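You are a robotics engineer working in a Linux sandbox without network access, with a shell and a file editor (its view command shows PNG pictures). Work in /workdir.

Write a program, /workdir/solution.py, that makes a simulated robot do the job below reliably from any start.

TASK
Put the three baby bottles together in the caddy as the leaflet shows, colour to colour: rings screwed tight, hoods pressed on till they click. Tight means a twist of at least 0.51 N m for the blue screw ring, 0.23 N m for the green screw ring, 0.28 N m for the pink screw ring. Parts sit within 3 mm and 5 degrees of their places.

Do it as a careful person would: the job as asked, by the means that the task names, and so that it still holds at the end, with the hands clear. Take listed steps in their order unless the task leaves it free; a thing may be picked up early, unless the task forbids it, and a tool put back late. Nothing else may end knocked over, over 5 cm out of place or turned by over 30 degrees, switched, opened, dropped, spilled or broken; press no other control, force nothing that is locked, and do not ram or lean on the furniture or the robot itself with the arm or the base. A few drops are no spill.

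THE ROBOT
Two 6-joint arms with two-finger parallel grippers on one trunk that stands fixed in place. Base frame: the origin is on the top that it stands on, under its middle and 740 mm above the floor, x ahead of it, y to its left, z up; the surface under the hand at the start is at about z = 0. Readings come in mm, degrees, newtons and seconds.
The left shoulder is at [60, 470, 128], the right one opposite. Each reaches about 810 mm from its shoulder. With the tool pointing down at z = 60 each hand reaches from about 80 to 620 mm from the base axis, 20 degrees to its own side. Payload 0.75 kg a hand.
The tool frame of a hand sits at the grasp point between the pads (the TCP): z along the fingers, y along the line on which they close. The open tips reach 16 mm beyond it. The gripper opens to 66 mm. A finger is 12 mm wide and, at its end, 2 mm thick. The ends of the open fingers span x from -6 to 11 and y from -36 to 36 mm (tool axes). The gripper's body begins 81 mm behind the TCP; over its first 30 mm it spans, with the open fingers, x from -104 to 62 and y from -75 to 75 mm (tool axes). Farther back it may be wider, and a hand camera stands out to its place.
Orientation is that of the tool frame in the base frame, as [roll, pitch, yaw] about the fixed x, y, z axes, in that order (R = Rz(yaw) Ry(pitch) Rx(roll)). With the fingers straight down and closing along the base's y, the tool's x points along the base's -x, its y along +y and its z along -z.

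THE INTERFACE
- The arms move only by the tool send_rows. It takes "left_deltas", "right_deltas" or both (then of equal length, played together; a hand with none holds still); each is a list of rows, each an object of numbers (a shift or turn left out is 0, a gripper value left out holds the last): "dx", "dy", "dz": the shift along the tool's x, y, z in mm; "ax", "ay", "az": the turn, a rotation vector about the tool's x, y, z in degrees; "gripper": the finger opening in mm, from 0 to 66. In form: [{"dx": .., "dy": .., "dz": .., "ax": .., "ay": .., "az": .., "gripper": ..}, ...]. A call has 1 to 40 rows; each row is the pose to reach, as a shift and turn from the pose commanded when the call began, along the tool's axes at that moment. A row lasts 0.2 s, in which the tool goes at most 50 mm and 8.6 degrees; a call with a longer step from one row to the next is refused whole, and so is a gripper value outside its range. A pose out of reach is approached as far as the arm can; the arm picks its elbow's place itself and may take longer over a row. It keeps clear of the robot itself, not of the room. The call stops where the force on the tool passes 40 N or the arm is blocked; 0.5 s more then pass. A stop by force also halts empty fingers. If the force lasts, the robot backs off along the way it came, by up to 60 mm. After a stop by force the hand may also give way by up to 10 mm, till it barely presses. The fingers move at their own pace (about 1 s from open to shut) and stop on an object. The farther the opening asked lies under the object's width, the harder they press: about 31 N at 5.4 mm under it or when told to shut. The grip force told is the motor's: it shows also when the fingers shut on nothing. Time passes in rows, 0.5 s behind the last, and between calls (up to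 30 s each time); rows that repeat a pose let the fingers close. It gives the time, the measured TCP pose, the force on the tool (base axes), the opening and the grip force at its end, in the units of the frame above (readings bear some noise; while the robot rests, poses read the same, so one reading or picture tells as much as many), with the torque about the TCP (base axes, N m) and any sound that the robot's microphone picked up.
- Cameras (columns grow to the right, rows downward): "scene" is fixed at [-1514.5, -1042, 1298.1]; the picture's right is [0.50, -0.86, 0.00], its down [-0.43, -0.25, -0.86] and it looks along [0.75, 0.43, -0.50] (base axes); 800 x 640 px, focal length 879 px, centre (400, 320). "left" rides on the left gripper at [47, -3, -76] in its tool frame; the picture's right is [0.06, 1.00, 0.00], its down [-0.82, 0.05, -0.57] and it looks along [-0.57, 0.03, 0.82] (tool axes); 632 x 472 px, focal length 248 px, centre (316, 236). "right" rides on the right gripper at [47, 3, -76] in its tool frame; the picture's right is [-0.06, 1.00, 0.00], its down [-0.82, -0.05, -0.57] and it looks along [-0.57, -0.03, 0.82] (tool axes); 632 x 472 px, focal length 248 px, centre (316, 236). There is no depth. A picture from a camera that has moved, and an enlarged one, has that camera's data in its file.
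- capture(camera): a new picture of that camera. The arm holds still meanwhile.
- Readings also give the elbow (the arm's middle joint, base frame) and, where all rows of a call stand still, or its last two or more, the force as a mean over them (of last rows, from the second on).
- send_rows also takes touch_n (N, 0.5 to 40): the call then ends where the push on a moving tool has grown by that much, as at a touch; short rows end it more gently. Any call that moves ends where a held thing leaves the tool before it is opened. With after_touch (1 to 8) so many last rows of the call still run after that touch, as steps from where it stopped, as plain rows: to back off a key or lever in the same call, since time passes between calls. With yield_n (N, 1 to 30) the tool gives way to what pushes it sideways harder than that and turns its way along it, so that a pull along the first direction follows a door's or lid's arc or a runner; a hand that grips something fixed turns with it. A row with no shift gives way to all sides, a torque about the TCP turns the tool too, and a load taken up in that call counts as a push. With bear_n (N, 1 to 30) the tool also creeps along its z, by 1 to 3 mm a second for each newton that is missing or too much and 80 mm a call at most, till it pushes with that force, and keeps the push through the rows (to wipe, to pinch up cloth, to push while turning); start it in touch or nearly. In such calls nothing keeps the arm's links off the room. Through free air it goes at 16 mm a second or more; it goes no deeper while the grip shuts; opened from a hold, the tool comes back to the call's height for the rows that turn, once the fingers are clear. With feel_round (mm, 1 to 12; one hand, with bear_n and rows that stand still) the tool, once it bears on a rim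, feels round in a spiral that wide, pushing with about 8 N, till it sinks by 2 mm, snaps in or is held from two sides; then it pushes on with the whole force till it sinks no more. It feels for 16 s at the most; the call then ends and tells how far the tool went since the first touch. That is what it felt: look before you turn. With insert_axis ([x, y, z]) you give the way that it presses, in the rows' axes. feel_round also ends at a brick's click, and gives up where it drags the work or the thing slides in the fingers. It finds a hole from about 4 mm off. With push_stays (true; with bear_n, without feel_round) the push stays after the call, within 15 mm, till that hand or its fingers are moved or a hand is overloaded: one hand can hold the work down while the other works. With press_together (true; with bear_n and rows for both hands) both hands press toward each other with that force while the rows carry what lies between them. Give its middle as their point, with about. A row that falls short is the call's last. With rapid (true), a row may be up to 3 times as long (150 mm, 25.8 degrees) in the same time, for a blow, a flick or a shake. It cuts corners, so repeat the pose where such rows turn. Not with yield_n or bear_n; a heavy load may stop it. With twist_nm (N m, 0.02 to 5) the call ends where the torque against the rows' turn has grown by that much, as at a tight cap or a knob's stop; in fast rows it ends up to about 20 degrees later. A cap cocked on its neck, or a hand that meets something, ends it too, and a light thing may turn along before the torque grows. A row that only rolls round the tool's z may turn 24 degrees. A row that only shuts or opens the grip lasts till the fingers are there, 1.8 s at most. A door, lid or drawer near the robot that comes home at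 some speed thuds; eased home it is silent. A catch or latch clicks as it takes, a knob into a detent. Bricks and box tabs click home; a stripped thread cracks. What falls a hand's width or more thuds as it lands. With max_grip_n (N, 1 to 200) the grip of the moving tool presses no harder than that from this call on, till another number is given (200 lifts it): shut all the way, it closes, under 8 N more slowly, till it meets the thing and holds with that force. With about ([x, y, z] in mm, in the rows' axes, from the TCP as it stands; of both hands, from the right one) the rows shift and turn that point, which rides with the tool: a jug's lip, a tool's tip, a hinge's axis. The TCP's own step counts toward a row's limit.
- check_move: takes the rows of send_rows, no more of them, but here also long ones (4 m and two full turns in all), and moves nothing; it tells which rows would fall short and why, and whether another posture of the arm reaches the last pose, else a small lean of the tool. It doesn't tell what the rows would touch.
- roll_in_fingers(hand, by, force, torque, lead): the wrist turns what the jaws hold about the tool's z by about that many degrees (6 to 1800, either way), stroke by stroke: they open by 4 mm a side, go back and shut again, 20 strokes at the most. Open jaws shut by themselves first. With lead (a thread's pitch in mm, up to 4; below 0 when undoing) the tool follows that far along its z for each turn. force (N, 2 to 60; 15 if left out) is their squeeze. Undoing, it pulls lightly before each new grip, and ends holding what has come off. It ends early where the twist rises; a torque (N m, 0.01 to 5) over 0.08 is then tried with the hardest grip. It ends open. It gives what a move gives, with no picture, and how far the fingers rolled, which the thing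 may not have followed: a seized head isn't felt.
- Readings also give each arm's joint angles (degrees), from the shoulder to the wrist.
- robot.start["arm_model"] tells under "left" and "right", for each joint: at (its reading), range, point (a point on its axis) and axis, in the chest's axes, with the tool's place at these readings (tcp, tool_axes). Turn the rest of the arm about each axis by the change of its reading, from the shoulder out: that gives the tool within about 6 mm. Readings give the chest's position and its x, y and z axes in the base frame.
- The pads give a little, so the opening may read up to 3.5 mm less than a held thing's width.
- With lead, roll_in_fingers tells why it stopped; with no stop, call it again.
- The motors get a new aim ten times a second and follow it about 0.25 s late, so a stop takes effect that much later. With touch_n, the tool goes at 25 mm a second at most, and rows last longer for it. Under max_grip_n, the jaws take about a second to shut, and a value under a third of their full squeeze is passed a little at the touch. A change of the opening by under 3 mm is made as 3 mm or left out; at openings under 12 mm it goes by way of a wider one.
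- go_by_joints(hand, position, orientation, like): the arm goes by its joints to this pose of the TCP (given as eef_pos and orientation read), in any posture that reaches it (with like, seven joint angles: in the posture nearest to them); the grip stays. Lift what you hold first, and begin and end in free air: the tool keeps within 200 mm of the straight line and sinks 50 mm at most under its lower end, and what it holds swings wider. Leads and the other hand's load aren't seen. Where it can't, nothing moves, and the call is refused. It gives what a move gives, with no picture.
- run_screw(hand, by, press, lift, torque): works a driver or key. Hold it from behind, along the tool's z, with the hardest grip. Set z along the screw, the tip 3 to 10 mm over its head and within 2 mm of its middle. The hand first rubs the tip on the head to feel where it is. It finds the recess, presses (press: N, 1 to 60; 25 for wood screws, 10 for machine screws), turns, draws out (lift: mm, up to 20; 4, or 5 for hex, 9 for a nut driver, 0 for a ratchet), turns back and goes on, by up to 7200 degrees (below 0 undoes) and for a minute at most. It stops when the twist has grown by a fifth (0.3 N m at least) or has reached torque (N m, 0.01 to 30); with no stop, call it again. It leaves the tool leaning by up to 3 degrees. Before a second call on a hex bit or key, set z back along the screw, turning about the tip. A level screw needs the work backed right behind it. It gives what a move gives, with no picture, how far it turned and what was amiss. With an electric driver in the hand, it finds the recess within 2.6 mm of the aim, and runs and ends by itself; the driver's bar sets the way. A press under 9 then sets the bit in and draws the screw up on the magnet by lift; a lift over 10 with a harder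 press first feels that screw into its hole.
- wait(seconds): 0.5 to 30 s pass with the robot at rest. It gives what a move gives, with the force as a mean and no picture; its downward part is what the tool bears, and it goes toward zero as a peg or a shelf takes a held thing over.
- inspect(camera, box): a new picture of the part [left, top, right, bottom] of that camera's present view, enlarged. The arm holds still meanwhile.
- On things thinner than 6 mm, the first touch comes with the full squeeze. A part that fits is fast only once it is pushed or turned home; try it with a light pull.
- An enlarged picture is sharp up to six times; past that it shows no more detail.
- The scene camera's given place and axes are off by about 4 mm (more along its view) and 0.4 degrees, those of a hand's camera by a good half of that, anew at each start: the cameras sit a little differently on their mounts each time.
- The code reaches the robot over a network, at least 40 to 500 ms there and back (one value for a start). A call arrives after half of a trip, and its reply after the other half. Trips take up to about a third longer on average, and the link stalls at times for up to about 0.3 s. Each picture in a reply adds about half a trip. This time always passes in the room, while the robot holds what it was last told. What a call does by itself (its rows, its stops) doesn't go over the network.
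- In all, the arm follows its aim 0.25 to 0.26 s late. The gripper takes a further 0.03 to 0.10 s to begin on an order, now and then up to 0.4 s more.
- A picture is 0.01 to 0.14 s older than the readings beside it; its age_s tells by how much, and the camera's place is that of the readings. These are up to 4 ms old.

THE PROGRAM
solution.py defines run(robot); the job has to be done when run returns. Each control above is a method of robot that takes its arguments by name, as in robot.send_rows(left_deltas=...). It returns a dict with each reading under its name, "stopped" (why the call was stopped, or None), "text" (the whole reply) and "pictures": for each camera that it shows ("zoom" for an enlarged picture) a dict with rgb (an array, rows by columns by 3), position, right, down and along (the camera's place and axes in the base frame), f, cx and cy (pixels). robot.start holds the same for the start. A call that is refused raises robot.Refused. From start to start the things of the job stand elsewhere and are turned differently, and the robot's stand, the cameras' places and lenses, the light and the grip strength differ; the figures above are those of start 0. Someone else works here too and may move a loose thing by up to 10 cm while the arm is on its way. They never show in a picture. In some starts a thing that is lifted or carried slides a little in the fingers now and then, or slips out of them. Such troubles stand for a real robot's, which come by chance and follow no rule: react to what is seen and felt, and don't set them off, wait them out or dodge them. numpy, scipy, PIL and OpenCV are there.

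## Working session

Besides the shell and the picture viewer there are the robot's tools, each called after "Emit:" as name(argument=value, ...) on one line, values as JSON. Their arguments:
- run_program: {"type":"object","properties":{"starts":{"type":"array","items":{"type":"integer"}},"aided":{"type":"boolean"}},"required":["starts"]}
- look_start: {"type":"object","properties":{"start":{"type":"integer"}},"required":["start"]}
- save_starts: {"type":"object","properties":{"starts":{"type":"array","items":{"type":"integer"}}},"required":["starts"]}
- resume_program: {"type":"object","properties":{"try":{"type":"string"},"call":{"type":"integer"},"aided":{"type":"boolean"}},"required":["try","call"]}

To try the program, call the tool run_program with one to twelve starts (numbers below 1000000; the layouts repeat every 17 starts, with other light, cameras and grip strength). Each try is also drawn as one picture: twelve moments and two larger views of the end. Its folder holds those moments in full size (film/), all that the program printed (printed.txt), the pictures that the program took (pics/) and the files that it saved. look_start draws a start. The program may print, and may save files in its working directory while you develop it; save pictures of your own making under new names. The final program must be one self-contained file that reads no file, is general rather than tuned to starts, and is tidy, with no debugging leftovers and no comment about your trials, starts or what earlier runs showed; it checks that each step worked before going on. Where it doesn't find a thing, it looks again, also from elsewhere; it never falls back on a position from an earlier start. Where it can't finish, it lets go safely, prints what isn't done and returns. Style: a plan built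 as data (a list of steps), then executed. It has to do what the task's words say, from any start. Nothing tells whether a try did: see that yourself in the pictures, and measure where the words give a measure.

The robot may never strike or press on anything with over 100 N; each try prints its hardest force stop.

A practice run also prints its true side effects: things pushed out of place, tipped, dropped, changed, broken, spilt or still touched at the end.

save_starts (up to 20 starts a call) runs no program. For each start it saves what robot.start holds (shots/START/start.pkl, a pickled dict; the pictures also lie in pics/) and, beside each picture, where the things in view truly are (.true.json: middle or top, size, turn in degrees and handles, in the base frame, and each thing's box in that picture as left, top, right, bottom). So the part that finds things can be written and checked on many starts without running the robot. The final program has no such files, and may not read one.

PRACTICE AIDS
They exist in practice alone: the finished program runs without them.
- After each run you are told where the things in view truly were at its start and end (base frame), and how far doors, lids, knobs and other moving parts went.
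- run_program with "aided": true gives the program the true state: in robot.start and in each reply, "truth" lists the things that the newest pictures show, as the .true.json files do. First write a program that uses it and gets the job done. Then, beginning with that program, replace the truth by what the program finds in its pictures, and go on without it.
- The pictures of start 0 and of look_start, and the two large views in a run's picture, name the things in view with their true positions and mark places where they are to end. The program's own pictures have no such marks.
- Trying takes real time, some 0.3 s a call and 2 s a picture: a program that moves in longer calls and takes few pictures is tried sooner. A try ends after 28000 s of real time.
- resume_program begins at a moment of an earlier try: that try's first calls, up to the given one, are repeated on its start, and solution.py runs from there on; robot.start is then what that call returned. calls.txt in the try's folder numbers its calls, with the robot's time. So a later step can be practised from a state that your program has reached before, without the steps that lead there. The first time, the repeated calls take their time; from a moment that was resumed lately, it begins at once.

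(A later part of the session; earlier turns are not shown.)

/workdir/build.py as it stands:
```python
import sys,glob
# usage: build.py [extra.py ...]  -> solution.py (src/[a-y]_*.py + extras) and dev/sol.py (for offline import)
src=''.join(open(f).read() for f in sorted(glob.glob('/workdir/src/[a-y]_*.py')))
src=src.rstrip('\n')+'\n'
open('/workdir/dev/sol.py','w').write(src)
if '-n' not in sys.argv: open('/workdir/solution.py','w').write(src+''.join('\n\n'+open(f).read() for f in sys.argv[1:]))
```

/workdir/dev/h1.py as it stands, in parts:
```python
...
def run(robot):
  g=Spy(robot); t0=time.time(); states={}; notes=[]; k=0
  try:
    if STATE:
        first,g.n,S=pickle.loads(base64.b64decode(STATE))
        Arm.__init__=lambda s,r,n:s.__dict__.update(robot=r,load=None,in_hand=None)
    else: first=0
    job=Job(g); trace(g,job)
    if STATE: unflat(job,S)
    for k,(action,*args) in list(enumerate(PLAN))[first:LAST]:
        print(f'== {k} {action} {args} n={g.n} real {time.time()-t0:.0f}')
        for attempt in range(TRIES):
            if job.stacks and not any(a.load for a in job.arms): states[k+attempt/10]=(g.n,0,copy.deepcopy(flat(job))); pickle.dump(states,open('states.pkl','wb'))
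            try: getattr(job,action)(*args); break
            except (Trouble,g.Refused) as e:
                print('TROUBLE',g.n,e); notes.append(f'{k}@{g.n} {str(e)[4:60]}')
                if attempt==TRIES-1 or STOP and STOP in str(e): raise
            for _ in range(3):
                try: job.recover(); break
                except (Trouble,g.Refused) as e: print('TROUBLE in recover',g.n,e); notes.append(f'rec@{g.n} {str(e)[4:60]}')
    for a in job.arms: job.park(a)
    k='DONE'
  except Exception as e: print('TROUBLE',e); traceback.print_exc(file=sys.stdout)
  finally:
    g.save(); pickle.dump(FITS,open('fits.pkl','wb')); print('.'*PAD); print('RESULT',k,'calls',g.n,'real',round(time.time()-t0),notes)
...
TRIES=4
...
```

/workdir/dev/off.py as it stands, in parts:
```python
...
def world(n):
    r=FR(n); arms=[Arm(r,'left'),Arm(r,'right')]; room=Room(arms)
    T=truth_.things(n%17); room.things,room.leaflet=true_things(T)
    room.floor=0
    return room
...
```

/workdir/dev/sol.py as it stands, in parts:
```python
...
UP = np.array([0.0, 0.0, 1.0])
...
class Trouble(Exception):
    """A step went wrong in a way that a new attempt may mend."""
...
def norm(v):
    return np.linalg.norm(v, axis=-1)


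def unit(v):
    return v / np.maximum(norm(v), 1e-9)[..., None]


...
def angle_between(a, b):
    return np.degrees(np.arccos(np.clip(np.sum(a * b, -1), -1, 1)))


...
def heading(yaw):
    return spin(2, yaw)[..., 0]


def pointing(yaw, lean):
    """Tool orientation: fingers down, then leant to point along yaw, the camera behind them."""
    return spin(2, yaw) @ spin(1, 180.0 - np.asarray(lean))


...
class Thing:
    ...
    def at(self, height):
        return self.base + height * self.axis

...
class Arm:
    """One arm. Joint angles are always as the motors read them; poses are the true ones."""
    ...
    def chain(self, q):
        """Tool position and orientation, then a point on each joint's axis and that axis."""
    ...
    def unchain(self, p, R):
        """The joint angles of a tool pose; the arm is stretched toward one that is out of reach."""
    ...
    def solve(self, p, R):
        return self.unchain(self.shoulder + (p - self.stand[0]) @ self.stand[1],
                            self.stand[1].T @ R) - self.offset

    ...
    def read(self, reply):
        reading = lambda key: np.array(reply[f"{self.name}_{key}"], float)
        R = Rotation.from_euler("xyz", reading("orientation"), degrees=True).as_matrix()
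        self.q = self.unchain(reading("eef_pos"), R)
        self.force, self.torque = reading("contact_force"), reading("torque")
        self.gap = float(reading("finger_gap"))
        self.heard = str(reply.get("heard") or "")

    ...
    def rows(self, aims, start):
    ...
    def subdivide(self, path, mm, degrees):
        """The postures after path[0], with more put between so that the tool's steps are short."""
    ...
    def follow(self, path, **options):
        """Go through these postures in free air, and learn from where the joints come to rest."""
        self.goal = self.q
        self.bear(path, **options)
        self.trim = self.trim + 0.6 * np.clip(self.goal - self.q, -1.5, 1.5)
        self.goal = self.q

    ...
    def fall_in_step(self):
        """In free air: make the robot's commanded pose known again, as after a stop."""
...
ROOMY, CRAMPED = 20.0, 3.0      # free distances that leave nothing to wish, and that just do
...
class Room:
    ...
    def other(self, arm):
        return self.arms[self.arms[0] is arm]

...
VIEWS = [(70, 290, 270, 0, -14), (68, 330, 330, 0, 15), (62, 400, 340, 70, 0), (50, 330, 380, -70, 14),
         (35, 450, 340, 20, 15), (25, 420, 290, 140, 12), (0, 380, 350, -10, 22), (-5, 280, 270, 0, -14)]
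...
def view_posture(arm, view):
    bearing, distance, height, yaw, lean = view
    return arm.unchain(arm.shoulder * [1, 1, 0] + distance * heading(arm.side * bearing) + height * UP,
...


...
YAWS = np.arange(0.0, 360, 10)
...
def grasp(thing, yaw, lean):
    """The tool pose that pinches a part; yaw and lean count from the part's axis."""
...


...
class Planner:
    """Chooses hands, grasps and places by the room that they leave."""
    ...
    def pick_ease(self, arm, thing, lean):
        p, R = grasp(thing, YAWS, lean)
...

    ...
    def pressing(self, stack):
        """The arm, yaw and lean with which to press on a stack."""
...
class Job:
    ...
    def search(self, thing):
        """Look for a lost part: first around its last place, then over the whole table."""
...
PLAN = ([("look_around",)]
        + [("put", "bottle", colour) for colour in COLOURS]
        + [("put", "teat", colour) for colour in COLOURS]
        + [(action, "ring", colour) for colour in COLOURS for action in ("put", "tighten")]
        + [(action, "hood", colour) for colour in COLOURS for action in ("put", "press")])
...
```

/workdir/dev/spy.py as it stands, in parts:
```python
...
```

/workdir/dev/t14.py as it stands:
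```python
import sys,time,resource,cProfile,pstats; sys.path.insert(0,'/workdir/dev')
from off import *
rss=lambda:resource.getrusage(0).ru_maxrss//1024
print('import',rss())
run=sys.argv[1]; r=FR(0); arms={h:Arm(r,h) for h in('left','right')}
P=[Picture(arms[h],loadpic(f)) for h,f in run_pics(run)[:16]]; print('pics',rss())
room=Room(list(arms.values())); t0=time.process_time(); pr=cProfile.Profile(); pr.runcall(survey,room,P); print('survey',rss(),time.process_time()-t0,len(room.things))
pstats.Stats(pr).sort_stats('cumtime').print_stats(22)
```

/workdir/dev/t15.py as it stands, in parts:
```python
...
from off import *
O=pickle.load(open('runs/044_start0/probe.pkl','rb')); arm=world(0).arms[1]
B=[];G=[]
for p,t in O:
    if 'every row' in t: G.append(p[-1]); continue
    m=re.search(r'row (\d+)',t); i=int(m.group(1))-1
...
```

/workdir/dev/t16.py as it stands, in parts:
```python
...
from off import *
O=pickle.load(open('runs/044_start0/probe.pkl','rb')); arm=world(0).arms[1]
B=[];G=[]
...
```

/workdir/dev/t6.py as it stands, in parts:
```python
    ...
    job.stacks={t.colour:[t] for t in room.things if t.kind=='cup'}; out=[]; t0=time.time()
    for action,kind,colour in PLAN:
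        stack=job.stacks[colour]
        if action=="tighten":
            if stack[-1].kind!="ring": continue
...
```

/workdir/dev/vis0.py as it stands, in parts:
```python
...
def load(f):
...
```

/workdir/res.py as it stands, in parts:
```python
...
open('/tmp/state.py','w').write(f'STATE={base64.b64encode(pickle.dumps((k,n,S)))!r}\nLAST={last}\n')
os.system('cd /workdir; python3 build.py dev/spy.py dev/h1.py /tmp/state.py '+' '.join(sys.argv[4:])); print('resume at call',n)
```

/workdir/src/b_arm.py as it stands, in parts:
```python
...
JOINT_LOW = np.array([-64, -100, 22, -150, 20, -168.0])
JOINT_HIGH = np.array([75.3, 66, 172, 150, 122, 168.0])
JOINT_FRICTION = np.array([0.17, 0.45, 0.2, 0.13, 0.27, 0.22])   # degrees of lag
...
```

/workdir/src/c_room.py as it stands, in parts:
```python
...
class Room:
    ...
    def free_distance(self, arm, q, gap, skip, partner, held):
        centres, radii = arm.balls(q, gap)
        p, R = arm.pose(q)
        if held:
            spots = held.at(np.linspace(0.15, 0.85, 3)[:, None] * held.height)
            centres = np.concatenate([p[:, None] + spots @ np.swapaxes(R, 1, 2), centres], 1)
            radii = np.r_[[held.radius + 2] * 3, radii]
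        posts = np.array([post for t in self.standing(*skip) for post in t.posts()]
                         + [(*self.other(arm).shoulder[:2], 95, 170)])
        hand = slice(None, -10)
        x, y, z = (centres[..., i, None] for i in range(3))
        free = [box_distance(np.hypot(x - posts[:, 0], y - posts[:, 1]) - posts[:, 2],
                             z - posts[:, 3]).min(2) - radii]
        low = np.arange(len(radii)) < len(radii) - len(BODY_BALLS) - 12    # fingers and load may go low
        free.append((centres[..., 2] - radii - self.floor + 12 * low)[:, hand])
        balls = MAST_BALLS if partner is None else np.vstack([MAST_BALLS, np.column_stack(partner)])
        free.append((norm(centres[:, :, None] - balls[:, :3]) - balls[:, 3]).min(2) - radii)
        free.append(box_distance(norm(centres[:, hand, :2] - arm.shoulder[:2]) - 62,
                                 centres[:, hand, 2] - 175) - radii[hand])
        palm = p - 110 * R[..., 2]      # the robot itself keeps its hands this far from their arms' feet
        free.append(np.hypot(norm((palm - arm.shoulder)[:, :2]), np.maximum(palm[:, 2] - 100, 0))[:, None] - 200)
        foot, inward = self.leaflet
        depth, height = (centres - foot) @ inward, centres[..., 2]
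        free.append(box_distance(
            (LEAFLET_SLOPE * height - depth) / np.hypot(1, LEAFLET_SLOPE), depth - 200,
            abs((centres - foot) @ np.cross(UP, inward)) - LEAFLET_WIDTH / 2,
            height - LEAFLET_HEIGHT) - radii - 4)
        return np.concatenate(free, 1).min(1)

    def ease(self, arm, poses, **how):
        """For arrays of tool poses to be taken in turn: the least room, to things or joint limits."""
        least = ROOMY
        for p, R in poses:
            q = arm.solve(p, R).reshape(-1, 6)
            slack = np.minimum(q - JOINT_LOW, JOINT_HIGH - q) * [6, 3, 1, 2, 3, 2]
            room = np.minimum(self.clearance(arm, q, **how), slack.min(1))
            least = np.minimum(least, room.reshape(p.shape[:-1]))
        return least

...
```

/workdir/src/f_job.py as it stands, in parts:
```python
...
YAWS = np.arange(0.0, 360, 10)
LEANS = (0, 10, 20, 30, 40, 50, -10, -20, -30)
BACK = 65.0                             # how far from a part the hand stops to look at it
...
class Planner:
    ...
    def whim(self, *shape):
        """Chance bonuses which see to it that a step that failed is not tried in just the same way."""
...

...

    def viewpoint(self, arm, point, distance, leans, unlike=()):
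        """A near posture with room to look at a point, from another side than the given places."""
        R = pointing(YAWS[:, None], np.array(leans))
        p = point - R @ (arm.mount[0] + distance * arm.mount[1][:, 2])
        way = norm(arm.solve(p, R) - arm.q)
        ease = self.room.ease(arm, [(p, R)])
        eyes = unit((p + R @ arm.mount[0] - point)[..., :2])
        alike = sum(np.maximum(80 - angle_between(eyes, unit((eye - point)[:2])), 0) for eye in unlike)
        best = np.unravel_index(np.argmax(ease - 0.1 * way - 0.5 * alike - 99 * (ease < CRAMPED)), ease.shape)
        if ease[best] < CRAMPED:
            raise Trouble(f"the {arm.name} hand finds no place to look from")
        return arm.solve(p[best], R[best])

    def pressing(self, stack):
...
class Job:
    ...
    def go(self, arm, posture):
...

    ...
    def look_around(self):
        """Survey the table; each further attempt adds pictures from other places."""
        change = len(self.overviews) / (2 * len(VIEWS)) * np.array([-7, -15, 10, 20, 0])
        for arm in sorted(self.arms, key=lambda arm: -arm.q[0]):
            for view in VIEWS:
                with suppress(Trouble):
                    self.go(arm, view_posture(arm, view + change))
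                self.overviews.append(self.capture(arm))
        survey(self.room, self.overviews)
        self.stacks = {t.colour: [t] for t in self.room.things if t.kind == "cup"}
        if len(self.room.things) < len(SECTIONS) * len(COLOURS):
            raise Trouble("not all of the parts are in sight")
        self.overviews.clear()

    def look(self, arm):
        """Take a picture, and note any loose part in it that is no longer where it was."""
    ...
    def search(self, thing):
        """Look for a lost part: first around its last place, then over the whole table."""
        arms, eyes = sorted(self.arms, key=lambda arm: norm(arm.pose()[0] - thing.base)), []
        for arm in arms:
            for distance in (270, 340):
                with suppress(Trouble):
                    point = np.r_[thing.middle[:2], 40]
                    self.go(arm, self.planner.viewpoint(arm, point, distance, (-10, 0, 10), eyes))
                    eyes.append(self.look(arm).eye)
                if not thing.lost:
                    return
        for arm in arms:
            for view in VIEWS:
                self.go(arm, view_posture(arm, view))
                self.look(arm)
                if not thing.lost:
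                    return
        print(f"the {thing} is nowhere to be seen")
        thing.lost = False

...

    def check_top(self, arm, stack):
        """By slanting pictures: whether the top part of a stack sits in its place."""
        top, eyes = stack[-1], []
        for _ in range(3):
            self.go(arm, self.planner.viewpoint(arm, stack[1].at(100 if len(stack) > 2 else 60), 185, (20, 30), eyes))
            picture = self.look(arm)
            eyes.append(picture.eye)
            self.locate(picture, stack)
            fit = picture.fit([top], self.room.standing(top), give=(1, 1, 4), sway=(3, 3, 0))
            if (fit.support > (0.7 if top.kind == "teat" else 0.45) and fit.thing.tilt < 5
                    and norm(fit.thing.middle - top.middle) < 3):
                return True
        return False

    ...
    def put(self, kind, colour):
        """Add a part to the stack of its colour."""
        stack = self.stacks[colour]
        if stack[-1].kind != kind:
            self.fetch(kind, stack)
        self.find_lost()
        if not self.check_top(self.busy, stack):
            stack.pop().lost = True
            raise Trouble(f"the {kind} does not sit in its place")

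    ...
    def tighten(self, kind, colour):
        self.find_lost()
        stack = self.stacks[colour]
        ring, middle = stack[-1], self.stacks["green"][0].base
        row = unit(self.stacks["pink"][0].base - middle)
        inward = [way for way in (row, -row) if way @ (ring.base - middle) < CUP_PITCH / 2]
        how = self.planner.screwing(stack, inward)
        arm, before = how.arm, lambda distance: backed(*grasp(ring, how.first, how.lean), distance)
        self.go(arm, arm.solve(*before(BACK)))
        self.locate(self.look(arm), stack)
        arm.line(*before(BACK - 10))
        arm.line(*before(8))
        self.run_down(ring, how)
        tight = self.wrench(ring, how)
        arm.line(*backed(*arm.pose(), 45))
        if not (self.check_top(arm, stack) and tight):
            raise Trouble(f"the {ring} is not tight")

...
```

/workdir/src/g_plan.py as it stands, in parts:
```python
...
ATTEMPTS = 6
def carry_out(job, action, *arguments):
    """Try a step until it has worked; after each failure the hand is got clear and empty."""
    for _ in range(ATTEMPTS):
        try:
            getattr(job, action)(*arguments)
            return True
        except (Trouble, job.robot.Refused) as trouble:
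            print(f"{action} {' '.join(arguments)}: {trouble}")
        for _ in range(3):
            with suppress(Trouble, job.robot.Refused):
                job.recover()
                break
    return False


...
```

```bash
cd /workdir; python3 - <<'E'
s=open('dev/t6.py').read()
s=s.replace("in PLAN:","in PLAN[1:]:").replace('        if action=="tighten":','''        if action=="press":
            if stack[-1].kind!="hood": continue
            try: a,y,l=P.pressing(stack); out.append(f'p{a.name[0]}{l}')
            except Trouble: out.append('<PFAIL>')
            continue
        if action=="tighten":''')
open('dev/t6.py','w').write(s)
E
(python3 dev/t6.py 0 1 2 3 4 5 6 7 8 > /tmp/a.txt 2>&1 &  python3 dev/t6.py 9 10 11 12 13 14 15 16 > /tmp/b.txt 2>&1; wait); cat /tmp/a.txt /tmp/b.txt; python3 dev/t14.py 043_start102 | head -30
```

```text
0 2 [179.  64.] r30:20/19 r20:20/20 r20:20/20 l-30:20/20 l10:20/20 l20:20/20 l0:18/20 <l0 320 sk4 e7 r460> l-10:18/20 <l0 330 sk4 e7 r413> l-20:18/20 <l10 100 sk4 e7 r489> l50:19/20 pl0 r20:18/19 pl10 FAIL pr10
1 3 [ 410. -120.] r30:20/20 r20:20/20 r20:20/20 r10:20/20 r40:20/20 l30:20/20 r0:18/20 <r0 320 sk2 e7 r526> r50:19/20 <r0 330 sk2 e7 r484> l-30:18/20 <r20 150 sk2 e7 r510> r20:17/20 pr0 r10:18/20 pr0 r20:18/20 pr20
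2 3 [329. -37.] r20:20/20 r20:20/20 r20:20/20 l10:20/20 l20:20/20 l30:20/18 l10:18/20 <l10 290 sk1 e6 r585> l-20:18/20 <r0 320 sk1 e9 r498> r-20:17/20 <r0 320 sk1 e7 r538> l10:18/20 pl0 r10:18/20 pr0 r10:18/20 pr0
3 2 [273.  -8.] r20:20/20 r20:20/20 r40:18/20 l10:20/20 l10:20/20 l-30:4/20 l-10:18/20 <r10 170 sk1 e6 r513> l0:18/19 <l0 330 sk1 e8 r539> l-20:18/20 <r10 140 sk1 e7 r524> r10:18/20 pr10 r10:18/20 pr0 r10:18/20 pr-10
4 3 [331.  24.] r30:20/20 r20:20/19 r20:20/14 l20:20/20 l10:20/20 l10:20/20 l30:18/20 <r0 330 sk4 e7 r590> l0:18/20 <l0 320 sk4 e8 r498> l0:18/20 <l0 330 sk4 e7 r545> r10:18/20 pr0 r20:18/20 pl10 r30:18/6 pl0
5 2 [326.  41.] r30:20/20 r20:20/20 r20:20/20 l10:20/20 l10:20/20 l20:20/20 - l0:18/20 <l0 320 sk2 e9 r491> l-20:18/20 <r10 280 sk2 e7 r582> l10:18/20 pl0 r20:18/20 pl0 r10:18/20 pr0
6 2 [195.  26.] r40:20/20 r20:20/20 r20:20/20 l30:10/20 l-30:20/20 l10:20/20 l-30:18/20 <l-30 100 sk17 e4 r421> l-10:18/20 <l0 320 sk3 e8 r538> l0:18/20 <r0 330 sk3 e7 r555> l30:18/20 pl30 r10:18/20 pl10 r20:18/20 pl0
7 3 [ 318. -127.] r20:20/20 r20:20/20 r20:20/20 r10:20/20 r10:20/20 l50:20/10 l-20:18/20 <r0 320 sk2 e7 r478> r-20:18/20 <r0 320 sk2 e9 r420> l50:19/4 <r0 330 sk2 e7 r461> r10:18/20 pr0 r-30:18/20 pr0 r20:18/20 pr0
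8 2 [191. -36.] r30:20/20 r20:20/20 r-30:16/20 r30:20/20 l30:20/20 l10:20/20 l-30:18/13 <r-30 120 sk9 e5 r411> l-10:18/20 <r0 320 sk1 e9 r535> l0:18/20 <r0 330 sk1 e7 r502> r30:18/20 pr-20 r10:18/20 pr10 r10:18/20 pr0
9 3 [327. -43.] r20:20/20 r20:20/20 r20:20/20 l10:20/20 l20:20/20 l30:20/17 l0:18/20 <l10 260 sk3 e6 r589> l-20:18/20 <r0 320 sk3 e8 r487> l40:19/12 <r0 320 sk3 e7 r529> l20:18/20 pl0 r-30:15/20 pr0 r10:18/20 pr0
10 3 [272. -91.] r20:20/20 r20:20/20 r20:20/19 r10:20/20 l20:20/20 l20:20/18 l-30:18/20 <r0 320 sk4 e7 r483> l30:18/20 <r0 320 sk4 e8 r450> l-30:8/17 <r0 320 sk4 e7 r473> r10:18/20 pr0 r10:18/20 pr0 r30:11/19 pr0
11 2 [323. -52.] r30:20/20 l20:20/20 r20:20/19 l40:20/20 l20:20/20 - l40:15/11 <r0 320 sk5 e6 r528> l-20:18/20 <r0 320 sk5 e7 r486> l0:18/20 <l10 260 sk5 e6 r590> r30:18/20 pr0 r10:18/20 pr0 r10:18/20 pl0
12 2 [265. -31.] r20:20/20 r20:20/20 r20:20/20 l20:20/20 l10:20/20 - l-20:18/20 <r0 330 sk2 e7 r528> l-10:18/20 <r0 330 sk2 e14 r512> l-10:18/20 <r10 170 sk8 e7 r491> r10:18/20 pr10 FAIL pr0 r10:18/20 pr10
13 3 [204.  47.] r40:20/20 r20:20/20 r20:20/20 l20:20/20 l10:20/20 l10:20/20 l-20:18/20 <l-30 120 sk1 e7 r397> l0:18/20 <l0 320 sk1 e9 r531> l0:18/20 <l0 330 sk1 e7 r496> l30:18/20 pl20 r10:18/20 pl0 l10:18/20 pl0
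14 3 [332. -25.] r20:20/20 r20:20/20 r20:20/20 l10:20/20 r10:20/20 l30:20/20 l0:18/20 <l0 330 sk4 e7 r591> l-20:18/20 <r0 320 sk4 e8 r502> l30:18/18 <r0 330 sk4 e7 r545> r20:18/18 pl0 r10:18/20 pr10 r10:18/20 pr0
15 2 [ 362. -118.] r30:20/20 r20:20/20 r20:20/20 r30:20/20 l40:20/20 l20:20/20 r-10:18/20 <r0 320 sk4 e7 r507> r-10:18/20 <r0 320 sk4 e8 r507> r40:19/20 <r0 320 sk4 e7 r506> r10:18/20 pr0 r10:18/20 pr0 r10:18/20 pr0
16 3 [ 307. -118.] r30:20/20 r20:20/20 r20:20/20 r10:20/20 l30:20/20 l10:20/20 r-10:18/20 <r0 330 sk1 e8 r467> l-30:18/18 <r0 330 sk1 e9 r518> r-30:15/20 <r0 320 sk1 e7 r482> r10:18/20 pr0 r10:18/20 pr0 r10:18/20 pr0
import 90
pics 177
survey 385 21.634403582 15
         9086870 function calls (9086254 primitive calls) in 18.999 seconds

   Ordered by: cumulative time
   List reduced from 384 to 22 due to restriction <22>

   ncalls  tottime  percall  cumtime  percall filename:lineno(function)
        1    0.003    0.003   18.999   18.999 /workdir/dev/sol.py:965(survey)
      459    0.523    0.001   10.860    0.024 /workdir/dev/sol.py:689(fit)
      162    0.021    0.000   10.825    0.067 /workdir/dev/sol.py:776(sightings)
     2903    0.275    0.000    7.565    0.003 /workdir/dev/sol.py:608(contour)
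        1    0.001    0.001    6.367    6.367 /workdir/dev/sol.py:914(find_coloured)
     2903    1.060    0.000    5.754    0.002 /workdir/dev/sol.py:146(outline)
        1    0.000    0.000    4.470    4.470 /workdir/dev/sol.py:935(find_teats)
        2    0.001    0.001    3.697    1.848 /workdir/dev/sol.py:851(calibrate)
    18979    2.093    0.000    3.183    0.000 /workdir/dev/sol.py:131(hides)
      933    0.150    0.000    3.035    0.003 /workdir/dev/sol.py:759(overlap)
     5760    0.534    0.000    2.927    0.001 /workdir/dev/sol.py:874(misses)
```

```bash
cd /workdir; cat > dev/x4.py <<'E'
import pickle,re
def run(robot):
    arm=Arm(robot,'right'); out=[]
    arm.fall_in_step(); arm.follow(arm.subdivide([arm.q,view_posture(arm,VIEWS[-1])],40,7))
    for b,z,lean in [(0,20,0),(60,20,0),(0,70,0),(0,120,0),(0,20,15),(0,20,30),(0,70,15),(0,70,30),(0,20,45),(0,120,30)]:
      for yaw in range(0,360,12):
        R=pointing(b+yaw,lean); P=[arm.shoulder*[1,1,0]+r*heading(b)+z*UP for r in np.linspace(250,85,34)]
        Q=arm.unchain(np.array(P),np.broadcast_to(R,(34,3,3)))
        path=list(np.linspace(arm.aim,Q[0],7)[1:-1])+list(Q)
        try: t=robot.check_move(right_deltas=arm.rows(path,arm.aim))['text']
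        except robot.Refused as e: t='REF '+str(e)
        out.append(((b,z,lean,yaw),np.array(path),t))
    pickle.dump(out,open('probe.pkl','wb'))
E
python3 build.py dev/x4.py
```

```text
(no output)
```

Emit:
run_program(starts=[0], aided=true)

```text
start 0: the program ran to its end; ended at 157 s after 302 calls; force stops 0; side effects: none; picture: runs/045_start0/film.png
truly, at the start (base frame, mm): bottle caddy middle [179.0, 64.0, 17.0], turned -94.0 degrees; blue baby bottle middle [404.0, -413.0, 53.0], turned -61.0 degrees; bottle teat middle [111.0, 308.0, 20.0], turned -172.0 degrees; green baby bottle middle [567.0, -233.0, 53.0], turned -55.0 degrees; bottle teat middle [437.0, 55.0, 20.0], turned -22.0 degrees; pink baby bottle middle [398.0, -95.0, 53.0], turned 84.0 degrees; bottle teat middle [416.0, 457.0, 20.0], turned 168.0 degrees; blue screw ring middle [321.0, 123.0, 8.0], turned -83.0 degrees; blue bottle hood middle [328.0, -192.0, 26.0], turned 133.0 degrees; green screw ring middle [330.0, 293.0, 8.0], turned 136.0 degrees; green bottle hood middle [241.0, -318.0, 26.0], turned 53.0 degrees; pink screw ring middle [215.0, 333.0, 8.0], turned -87.0 degrees; pink bottle hood middle [88.0, -339.0, 26.0], turned -56.0 degrees; baby bottle leaflet middle [641.0, 96.0, 133.0], turned -94.0 degrees
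truly, at the end (base frame, mm): bottle caddy middle [179.0, 64.0, 17.0], turned -94.0 degrees; blue baby bottle middle [404.0, -413.0, 53.0], turned -61.0 degrees; bottle teat middle [111.0, 308.0, 20.0], turned -172.0 degrees; green baby bottle middle [567.0, -233.0, 53.0], turned -55.0 degrees; bottle teat middle [437.0, 55.0, 20.0], turned -22.0 degrees; pink baby bottle middle [398.0, -95.0, 53.0], turned 84.0 degrees; bottle teat middle [416.0, 457.0, 20.0], turned 168.0 degrees; blue screw ring middle [321.0, 123.0, 8.0], turned -83.0 degrees; blue bottle hood middle [328.0, -192.0, 26.0], turned 133.0 degrees; green screw ring middle [330.0, 293.0, 8.0], turned 136.0 degrees; green bottle hood middle [241.0, -318.0, 26.0], turned 53.0 degrees; pink screw ring middle [215.0, 333.0, 8.0], turned -87.0 degrees; pink bottle hood middle [88.0, -339.0, 26.0], turned -56.0 degrees; baby bottle leaflet middle [641.0, 96.0, 133.0], turned -94.0 degrees
```

```bash
cd /workdir; python3 - <<'E'
import sys,re,itertools; sys.path.insert(0,'/workdir/dev')
from off import *
O=pickle.load(open('runs/045_start0/probe.pkl','rb')); r=np.r_[[999]*5,np.linspace(250,85,34)]
print(' '*14,*[f'{y:4}' for y in range(0,360,12)])
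for k,g in itertools.groupby(O,key=lambda o:o[0][:3]):
    s=[]
    for _,p,t in g:
        m=re.search(r'row (\d+)',t); s.append('   -' if not m else f"{r[int(m.group(1))-1]:3.0f}"+(' ' if 'body' in t else '*'))
    print(f'{str(k):14}',*s)
import collections; print(collections.Counter(re.findall(r'\(row \d+: ([^;]*)',' '.join(o[2] for o in O))))
E
```

```text
                  0   12   24   36   48   60   72   84   96  108  120  132  144  156  168  180  192  204  216  228  240  252  264  276  288  300  312  324  336  348
(0, 20, 0)     135  140  150  160  165  165  170  170  165  165  170  170  165  155  155  250* 155  150  160  165  165  170  170  165  165  170  170  165  155  140 
(60, 20, 0)    135  130  140  150  160  170  170  170  165  170  170  170  165  155  155  250* 155  145  150  160  170  170  170  165  170  170  170  165  155  140 
(0, 70, 0)     120  125  135  145  150  150  150  155  155  155  155  150  145  135  125  250* 125  135  140  150  150  150  155  155  155  155  150  145  140  130 
(0, 120, 0)       -    -    -  85   95   95   95   95   95   90   90   85     -    -    - 250*    -    -    -  90   90   95   95   95   95   90   90   85     -    -
(0, 20, 15)    185  185  185  175  175  175  185  180  170  165  165  160  150  140  125  250* 125  135  150  155  160  160  165  170  175  185  180  175  180  180 
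(0, 20, 30)    200  200  195  190  195  195  195  185  170  160  155  150  140  130  120  250* 115  125  135  145  155  160  170  185  190  195  195  195  190  200 
(0, 70, 15)    125  130  140  150  155  155  155  160  155  150  150  145  140  130  120  250* 120  130  140  145  150  150  150  155  155  155  155  150  145  135 
(0, 70, 30)    150  150  150  155  160  160  165  165  155  150  150  145  135  130  125  250* 120  130  135  140  145  150  155  160  160  165  165  160  155  145 
(0, 20, 45)    250* 210  210  210  215  210  195  185  175  160  150  140  135  125  135* 250* 135* 125  130  140  150  155  170  185  195  210  210  215  210  220 
(0, 120, 30)    85  105  115  120  115  105  100   95   95   95   95   90     -    -    - 250*    -    -    -  85   95   95  100  105  110  120  120  120  115  110 
Counter({"the arm would meet the robot's body": 270, 'joint 6 at its end (1 is at the shoulder)': 12, 'joint 4 at its end (1 is at the shoulder)': 1})
```

```bash
cd /workdir; cat > dev/t16.py <<'E'
import sys,re,collections; sys.path.insert(0,'/workdir/dev')
from off import *
from scipy.optimize import differential_evolution as de
O=pickle.load(open('runs/044_start0/probe.pkl','rb'))+[o[1:] for o in pickle.load(open('runs/045_start0/probe.pkl','rb'))]; arm=world(0).arms[1]
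B=[];G=[];B0=[]
for p,t in O:
    if 'every row' in t: G.append(p[-1]); continue
    m=re.search(r'row (\d+)',t); i=int(m.group(1))-1
    if p[i][0]>-65 and 'body' in t: B.append(p[i]); B0.append(p[i-1])
B=np.array(B);G=np.array(G);B0=np.array(B0)
print(np.percentile(B[:,2],[10,30,50,70,80,90,95,100]))
keep=B[:,2]<153; M=(B+B0)[keep]/2; G=G[G[:,2]<153]; print(len(M))
def dist(q,x):
    P,R=arm.chain(q)[:2]; top,lo=x[:2]; S=np.array([[x[2],x[3],x[4]],[x[2],-x[3],x[4]],[x[6],0,x[7]],[x[9],0,x[10]]]); rad=x[[5,5,8,11]]
    c=P[:,None]+S@np.swapaxes(R,1,2)
    return np.hypot(norm(c[...,:2]-arm.shoulder[:2]),c[...,2]-np.clip(c[...,2],lo,top))-rad
def cost(x): return np.mean(np.abs(dist(M,x).min(1))**1.5)+np.mean(np.maximum(-dist(G,x).min(1),0)**1.5)
r=de(cost,[(40,200),(0,130),(-40,40),(10,90),(-130,0),(50,160),(-110,0),(-140,0),(40,170),(0,70),(-140,16),(40,170)],seed=0,maxiter=300,popsize=12,tol=1e-3); print(r.x,r.fun)
d=dist(M,r.x); print(np.percentile(d.min(1),[0,3,10,50,90,97,100]),np.bincount(d.argmin(1)))
print(M[np.argsort(-d.min(1))[:8]])
E
python3 dev/t16.py
```

```text
[144.9 149.5 151.7 154.9 156.7 160.3 164.8 175.3]
202
[ 40.  118.3   1.   27.8 -51.3 155.9 -27.3 -52.   76.8  38.3 -92.9  59.9] 14.21249276738378
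[-13.6  -9.2  -6.8  -0.3   8.9  15.9  19.9] [ 96 106]
[[ -22.   -13.7  139.8   10.1   80.3   17.5]
 [ -23.   -21.   141.3   14.6   80.    31.5]
 [  41.7  -23.1  142.     8.9   79.1   23.3]
 [  11.3  -14.3  140.7   21.5   82.2 -148.8]
 [  16.8  -16.2  141.4   10.8   77.1   21.6]
 [  -0.6  -29.3  144.     6.    77.1   24.6]
 [  57.7  -18.3  141.5  -17.2   80.7  149.2]
 [  24.9  -28.1  143.5    6.6   80.6   20.5]]
```

```bash
cd /workdir; cat >> dev/t16.py <<'E'
def dist2(q,x):
    P,R=arm.chain(q)[:2]; S=np.array([[0,x[1],x[2]],[0,-x[1],x[2]]]); c=P[:,None]+S@np.swapaxes(R,1,2)
    return norm(c-np.r_[arm.shoulder[:2],x[0]]).min(1)-x[3]
def cost(x): d=dist2(M,x); return np.mean(np.abs(d)**2)+np.mean(np.maximum(-dist2(G,x),0)**2)
r=de(cost,[(-100,200),(10,90),(-130,16),(50,260)],seed=0,tol=1e-4); print(r.x,r.fun,np.percentile(dist2(M,r.x),[0,3,10,50,90,97,100]))
E
python3 dev/t16.py | tail -1
```

```text
[ 33.3  31.4 -41.1 151.3] 41.80493476086322 [-13.8  -9.1  -7.   -1.    8.9  15.   18.8]
```

```bash
cd /workdir; cat > /tmp/ed.py <<'E'
def sub(f,a,b,n=1):
    f='/workdir/src/'+f; s=open(f).read(); assert s.count(a)>=1,(f,a); assert n!=1 or s.count(a)==1,(f,a,s.count(a)); open(f,'w').write(s.replace(a,b))
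def cut(f,a,b,new):
    f='/workdir/src/'+f; s=open(f).read(); i=s.index(a); j=s.index(b,i) if b else len(s); open(f,'w').write(s[:i]+new+s[j:])
E
cp /tmp/ed.py dev/ed.py; python3 - <<'E'
import sys; sys.path.insert(0,'dev')
from ed import *
cut('c_room.py','        palm = p','        foot, inward','''        knuckles = p[:, None] + [(0, -31, -41), (0, 31, -41)] @ np.swapaxes(R, 1, 2)
        free.append(norm(knuckles - [*arm.shoulder[:2], 33]) - 155)     # the robot won't go nearer its foot
''')
sub('b_arm.py','[75.3, 66, 172, 150','[75.3, 66, 155, 150')
sub('c_room.py','[6, 3, 1, 2, 3, 2]','[6, 3, 2, 2, 3, 2]')
E
python3 build.py -n; python3 dev/t6.py 0 3 6 8 9 10 12
```

```text
0 3 [179.  64.] r30:20/20 r20:20/20 r20:20/20 l-20:20/20 l10:20/20 l20:20/20 l0:18/20 <l0 320 sk4 e7 r460> l-10:18/20 <l0 330 sk4 e7 r413> l-20:18/20 <l10 100 sk4 e7 r489> l40:19/20 pl0 r20:18/19 pl10 r-30:5/20 pr10
3 2 [273.  -8.] r20:20/20 r20:20/20 r40:18/20 l10:20/20 l10:20/20 l-30:17/20 l-10:18/20 <r10 170 sk1 e6 r513> l0:18/20 <l0 330 sk1 e8 r539> l-10:18/20 <r10 150 sk1 e7 r524> r10:18/20 pr10 r10:18/20 pr0 r10:18/20 pr10
6 2 [195.  26.] r40:20/20 r20:20/20 r20:20/20 l30:10/20 l-20:20/20 l10:20/20 l-30:18/20 <l-30 100 sk17 e4 r421> l-10:18/20 <l0 320 sk3 e8 r538> l0:18/20 <r0 330 sk3 e7 r555> l30:18/20 pl30 r10:18/20 pl10 r20:18/20 pl0
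8 2 [191. -36.] r30:20/20 r20:20/20 r-20:20/20 r30:20/20 l20:20/20 l10:20/20 l-30:18/13 <r-30 120 sk9 e5 r411> l-10:18/20 <r0 320 sk1 e9 r535> l0:18/20 <r0 330 sk1 e7 r502> r30:18/20 pr-20 r10:18/20 pr10 r10:18/20 pr0
9 2 [327. -43.] r20:20/20 r20:20/20 r20:20/20 l10:20/20 l10:20/20 l30:20/20 l0:18/20 <l10 260 sk3 e6 r589> l-20:18/20 <r0 320 sk3 e8 r487> l40:19/12 <r0 320 sk3 e7 r529> l20:18/20 pl0 r-20:18/20 pr0 r10:18/20 pr0
10 3 [272. -91.] r20:20/20 r20:20/20 r20:20/19 r10:20/20 l20:20/20 l20:20/20 l-30:18/20 <r0 320 sk4 e7 r483> l20:18/20 <r0 320 sk4 e8 r450> l-30:18/17 <r0 320 sk4 e7 r473> r10:18/20 pr0 r10:18/20 pr0 r30:11/19 pr0
12 2 [265. -31.] r20:20/20 r20:20/20 r20:20/20 l20:20/20 l10:20/20 - r-10:18/20 <r0 330 sk2 e7 r528> l-10:18/20 <r0 330 sk2 e14 r512> l-10:18/20 <r10 170 sk8 e7 r491> r10:18/20 pr0 r-30:5/17 pr0 r10:18/20 pr10
```

```bash
cd /workdir; python3 - <<'E'
import sys; sys.path.insert(0,'/workdir/dev')
from off import *
for n,name in((0,'pink hood'),(12,'green hood')):
    room=world(n); P=Planner(room); t=[t for t in room.things if str(t)==name][0]; room.things=[x for x in room.things if x.kind in('hood','cup')]; a=room.arms[1]
    for lean in (-50,-40,-30,-20,-10,20,30,40,50,60):
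        e=P.pick_ease(a,t,lean); i=e.argmax(); p,R=grasp(t,YAWS[i],lean); q=a.solve(p,R); k=p+np.array([(0,-31,-41),(0,31,-41)])@R.T
        print(n,lean,YAWS[i],round(e[i],1),'knuckle',(norm(k-[*a.shoulder[:2],33])-155).min().round(),q)
E
```

```text
0 -50 50.0 -1.4 knuckle 6.0 [ 62.7  14.5 134.8   9.8  80.2   6.5]
0 -40 70.0 8.1 knuckle 12.0 [ 73.9   7.4 137.8   2.6  74.8   2.3]
0 -30 70.0 5.2 knuckle 6.0 [ 74.4  -1.  142.9   2.4  68.    2.9]
0 -20 70.0 -0.5 knuckle -0.0 [ 75.1  -9.6 148.3   2.   61.3   3.9]
0 -10 60.0 -13.2 knuckle -13.0 [ 74.  -18.8 154.    2.9  54.5  12. ]
0 20 230.0 -15.7 knuckle -16.0 [  68.5  -11.7  149.9    7.1   61.  -166. ]
0 30 220.0 -14.9 knuckle -15.0 [  61.7   -4.1  146.    11.6   66.7 -165.7]
0 40 210.0 -16.0 knuckle -16.0 [  54.2    3.2  143.1   16.1   71.9 -166.1]
0 50 200.0 -19.1 knuckle -19.0 [  46.4   10.2  141.2   20.5   76.4 -167.3]
0 60 90.0 -99.0 knuckle -65.0 [-59.6   8.2 180.7  33.6  52.4 174.3]
12 -50 30.0 -1.4 knuckle 4.0 [ 16.8  14.3 135.1 -10.2  80.   -6.8]
12 -40 20.0 5.5 knuckle 5.0 [ 10.5   6.8 138.7  -6.3  74.2  -5.6]
12 -30 10.0 4.8 knuckle 5.0 [  4.9  -1.1 143.1  -2.7  67.9  -3.4]
12 -20 0.0 2.0 knuckle 2.0 [  0.6  -9.7 148.4   0.2  61.3   0.4]
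12 -10 0.0 -5.3 knuckle -5.0 [  0.7 -18.7 153.9   0.1  54.7   0.6]
12 20 210.0 -17.3 knuckle -17.0 [ 10.7 -12.  150.2  -7.4  60.9 165.4]
12 30 220.0 -16.6 knuckle -17.0 [ 17.7  -4.3 146.3 -11.9  66.6 165.3]
12 40 230.0 -17.7 knuckle -18.0 [ 25.3   2.9 143.5 -16.4  71.7 165.9]
12 50 240.0 -20.9 knuckle -21.0 [ 33.2   9.9 141.7 -20.9  76.1 167.2]
12 60 70.0 -99.0 knuckle -61.0 [ -66.6   10.4  156.5   39.4   69.8 -170.5]
```

```bash
cd /workdir; python3 - <<'E'
import sys; sys.path.insert(0,'dev')
from ed import *
sub('f_job.py','LEANS = (0, 10, 20, 30, 40, 50, -10, -20, -30)','LEANS = range(-40, 51, 10)')
sub('f_job.py','''    def viewpoint(self, arm, point, distance, leans, unlike=()):
        """A near posture with room to look at a point, from another side than the given places."""
        R = pointing(YAWS[:, None], np.array(leans))
        p = point - R @ (arm.mount[0] + distance * arm.mount[1][:, 2])
        way = norm(arm.solve(p, R) - arm.q)
        ease = self.room.ease(arm, [(p, R)])
        eyes = unit((p + R @ arm.mount[0] - point)[..., :2])
        alike = sum(np.maximum(80 - angle_between(eyes, unit((eye - point)[:2])), 0) for eye in unlike)
        best = np.unravel_index(np.argmax(ease - 0.1 * way - 0.5 * alike - 99 * (ease < CRAMPED)), ease.shape)
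        if ease[best] < CRAMPED:
            raise Trouble(f"the {arm.name} hand finds no place to look from")
        return arm.solve(p[best], R[best])
''','''    def viewpoint(self, handiest, point, distance, leans, unlike=()):
        """An arm and a near posture to look at a point, from another side than the given places."""
        R = pointing(YAWS[:, None], np.array(leans))
        for arm in (handiest, self.room.other(handiest)):
            p = point - R @ (arm.mount[0] + distance * arm.mount[1][:, 2])
            q, ease = arm.solve(p, R), self.room.ease(arm, [(p, R)])
            eyes = unit((p + R @ arm.mount[0] - point)[..., :2])
            alike = sum(np.maximum(80 - angle_between(eyes, unit((eye - point)[:2])), 0) for eye in unlike)
            worth = ease - 0.1 * norm(q - arm.q) - 0.5 * alike + self.whim(*ease.shape)
            if ease.max() > CRAMPED:
                return arm, q[ease > CRAMPED][np.argmax(worth[ease > CRAMPED])]
        raise Trouble("there is no place to look from")
''')
sub('f_job.py','''                    self.go(arm, self.planner.viewpoint(arm, point, distance, (-10, 0, 10), eyes))
                    eyes.append(self.look(arm).eye)''','''                    self.go(*self.planner.viewpoint(arm, point, distance, (-10, 0, 10), eyes))
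                    eyes.append(self.look(self.busy).eye)''')
sub('f_job.py','''            for view in VIEWS:
                self.go(arm, view_posture(arm, view))
                self.look(arm)
''','''            for view in VIEWS:
                with suppress(Trouble):
                    self.go(arm, view_posture(arm, view))
                    self.look(arm)
''')
sub('f_job.py','''    def check_top(self, arm, stack):''','''    def check_top(self, stack):''')
sub('f_job.py','''        top, eyes = stack[-1], []
        for _ in range(3):
            self.go(arm, self.planner.viewpoint(arm, stack[1].at(100 if len(stack) > 2 else 60), 185, (20, 30), eyes))
            picture = self.look(arm)''','''        top, point, eyes = stack[-1], stack[1].at(100 if len(stack) > 2 else 60), []
        for _ in range(3):
            self.go(*self.planner.viewpoint(self.busy, point, 185, (20, 30), eyes))
            picture = self.look(self.busy)''')
sub('f_job.py','self.check_top(self.busy, stack)','self.check_top(stack)')
sub('f_job.py','self.check_top(arm, stack)','self.check_top(stack)',2)
sub('g_plan.py','''    for _ in range(ATTEMPTS):
        try:
            getattr(job, action)(*arguments)
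            return True
        except (Trouble, job.robot.Refused) as trouble:
            print(f"{action} {' '.join(arguments)}: {trouble}")
        for _ in range(3):
            with suppress(Trouble, job.robot.Refused):''','''    troubles = Trouble, ValueError, job.robot.Refused
    for job.planner.setbacks in range(ATTEMPTS):
        try:
            getattr(job, action)(*arguments)
            return True
        except troubles as trouble:
            print(f"{' '.join((action, *arguments))}: {trouble}")
        for _ in range(3):
            with suppress(*troubles):''')
s=open('dev/h1.py').read().replace("        for attempt in range(TRIES):\n","        for attempt in range(TRIES):\n            job.planner.setbacks=attempt\n"); open('dev/h1.py','w').write(s)
E
python3 build.py dev/spy.py dev/h1.py; python3 dev/t6.py 0 12
```

```text
0 2 [179.  64.] r30:20/20 r20:20/20 r20:20/20 l-20:20/20 l10:20/20 l20:20/20 l0:18/20 <l0 320 sk4 e7 r460> l-10:18/20 <l0 330 sk4 e7 r413> l-20:18/20 <l10 100 sk4 e7 r489> l40:19/20 pl0 r20:18/19 pl-10 r-40:8/20 pr-10
12 2 [265. -31.] r20:20/20 r20:20/20 r20:20/20 l20:20/20 l10:20/20 - r-10:18/20 <r0 330 sk2 e7 r528> l-10:18/20 <r0 330 sk2 e14 r512> l-10:18/20 <r10 170 sk8 e7 r491> r10:18/20 pr0 r-30:5/17 pr0 r10:18/20 pr-10
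```

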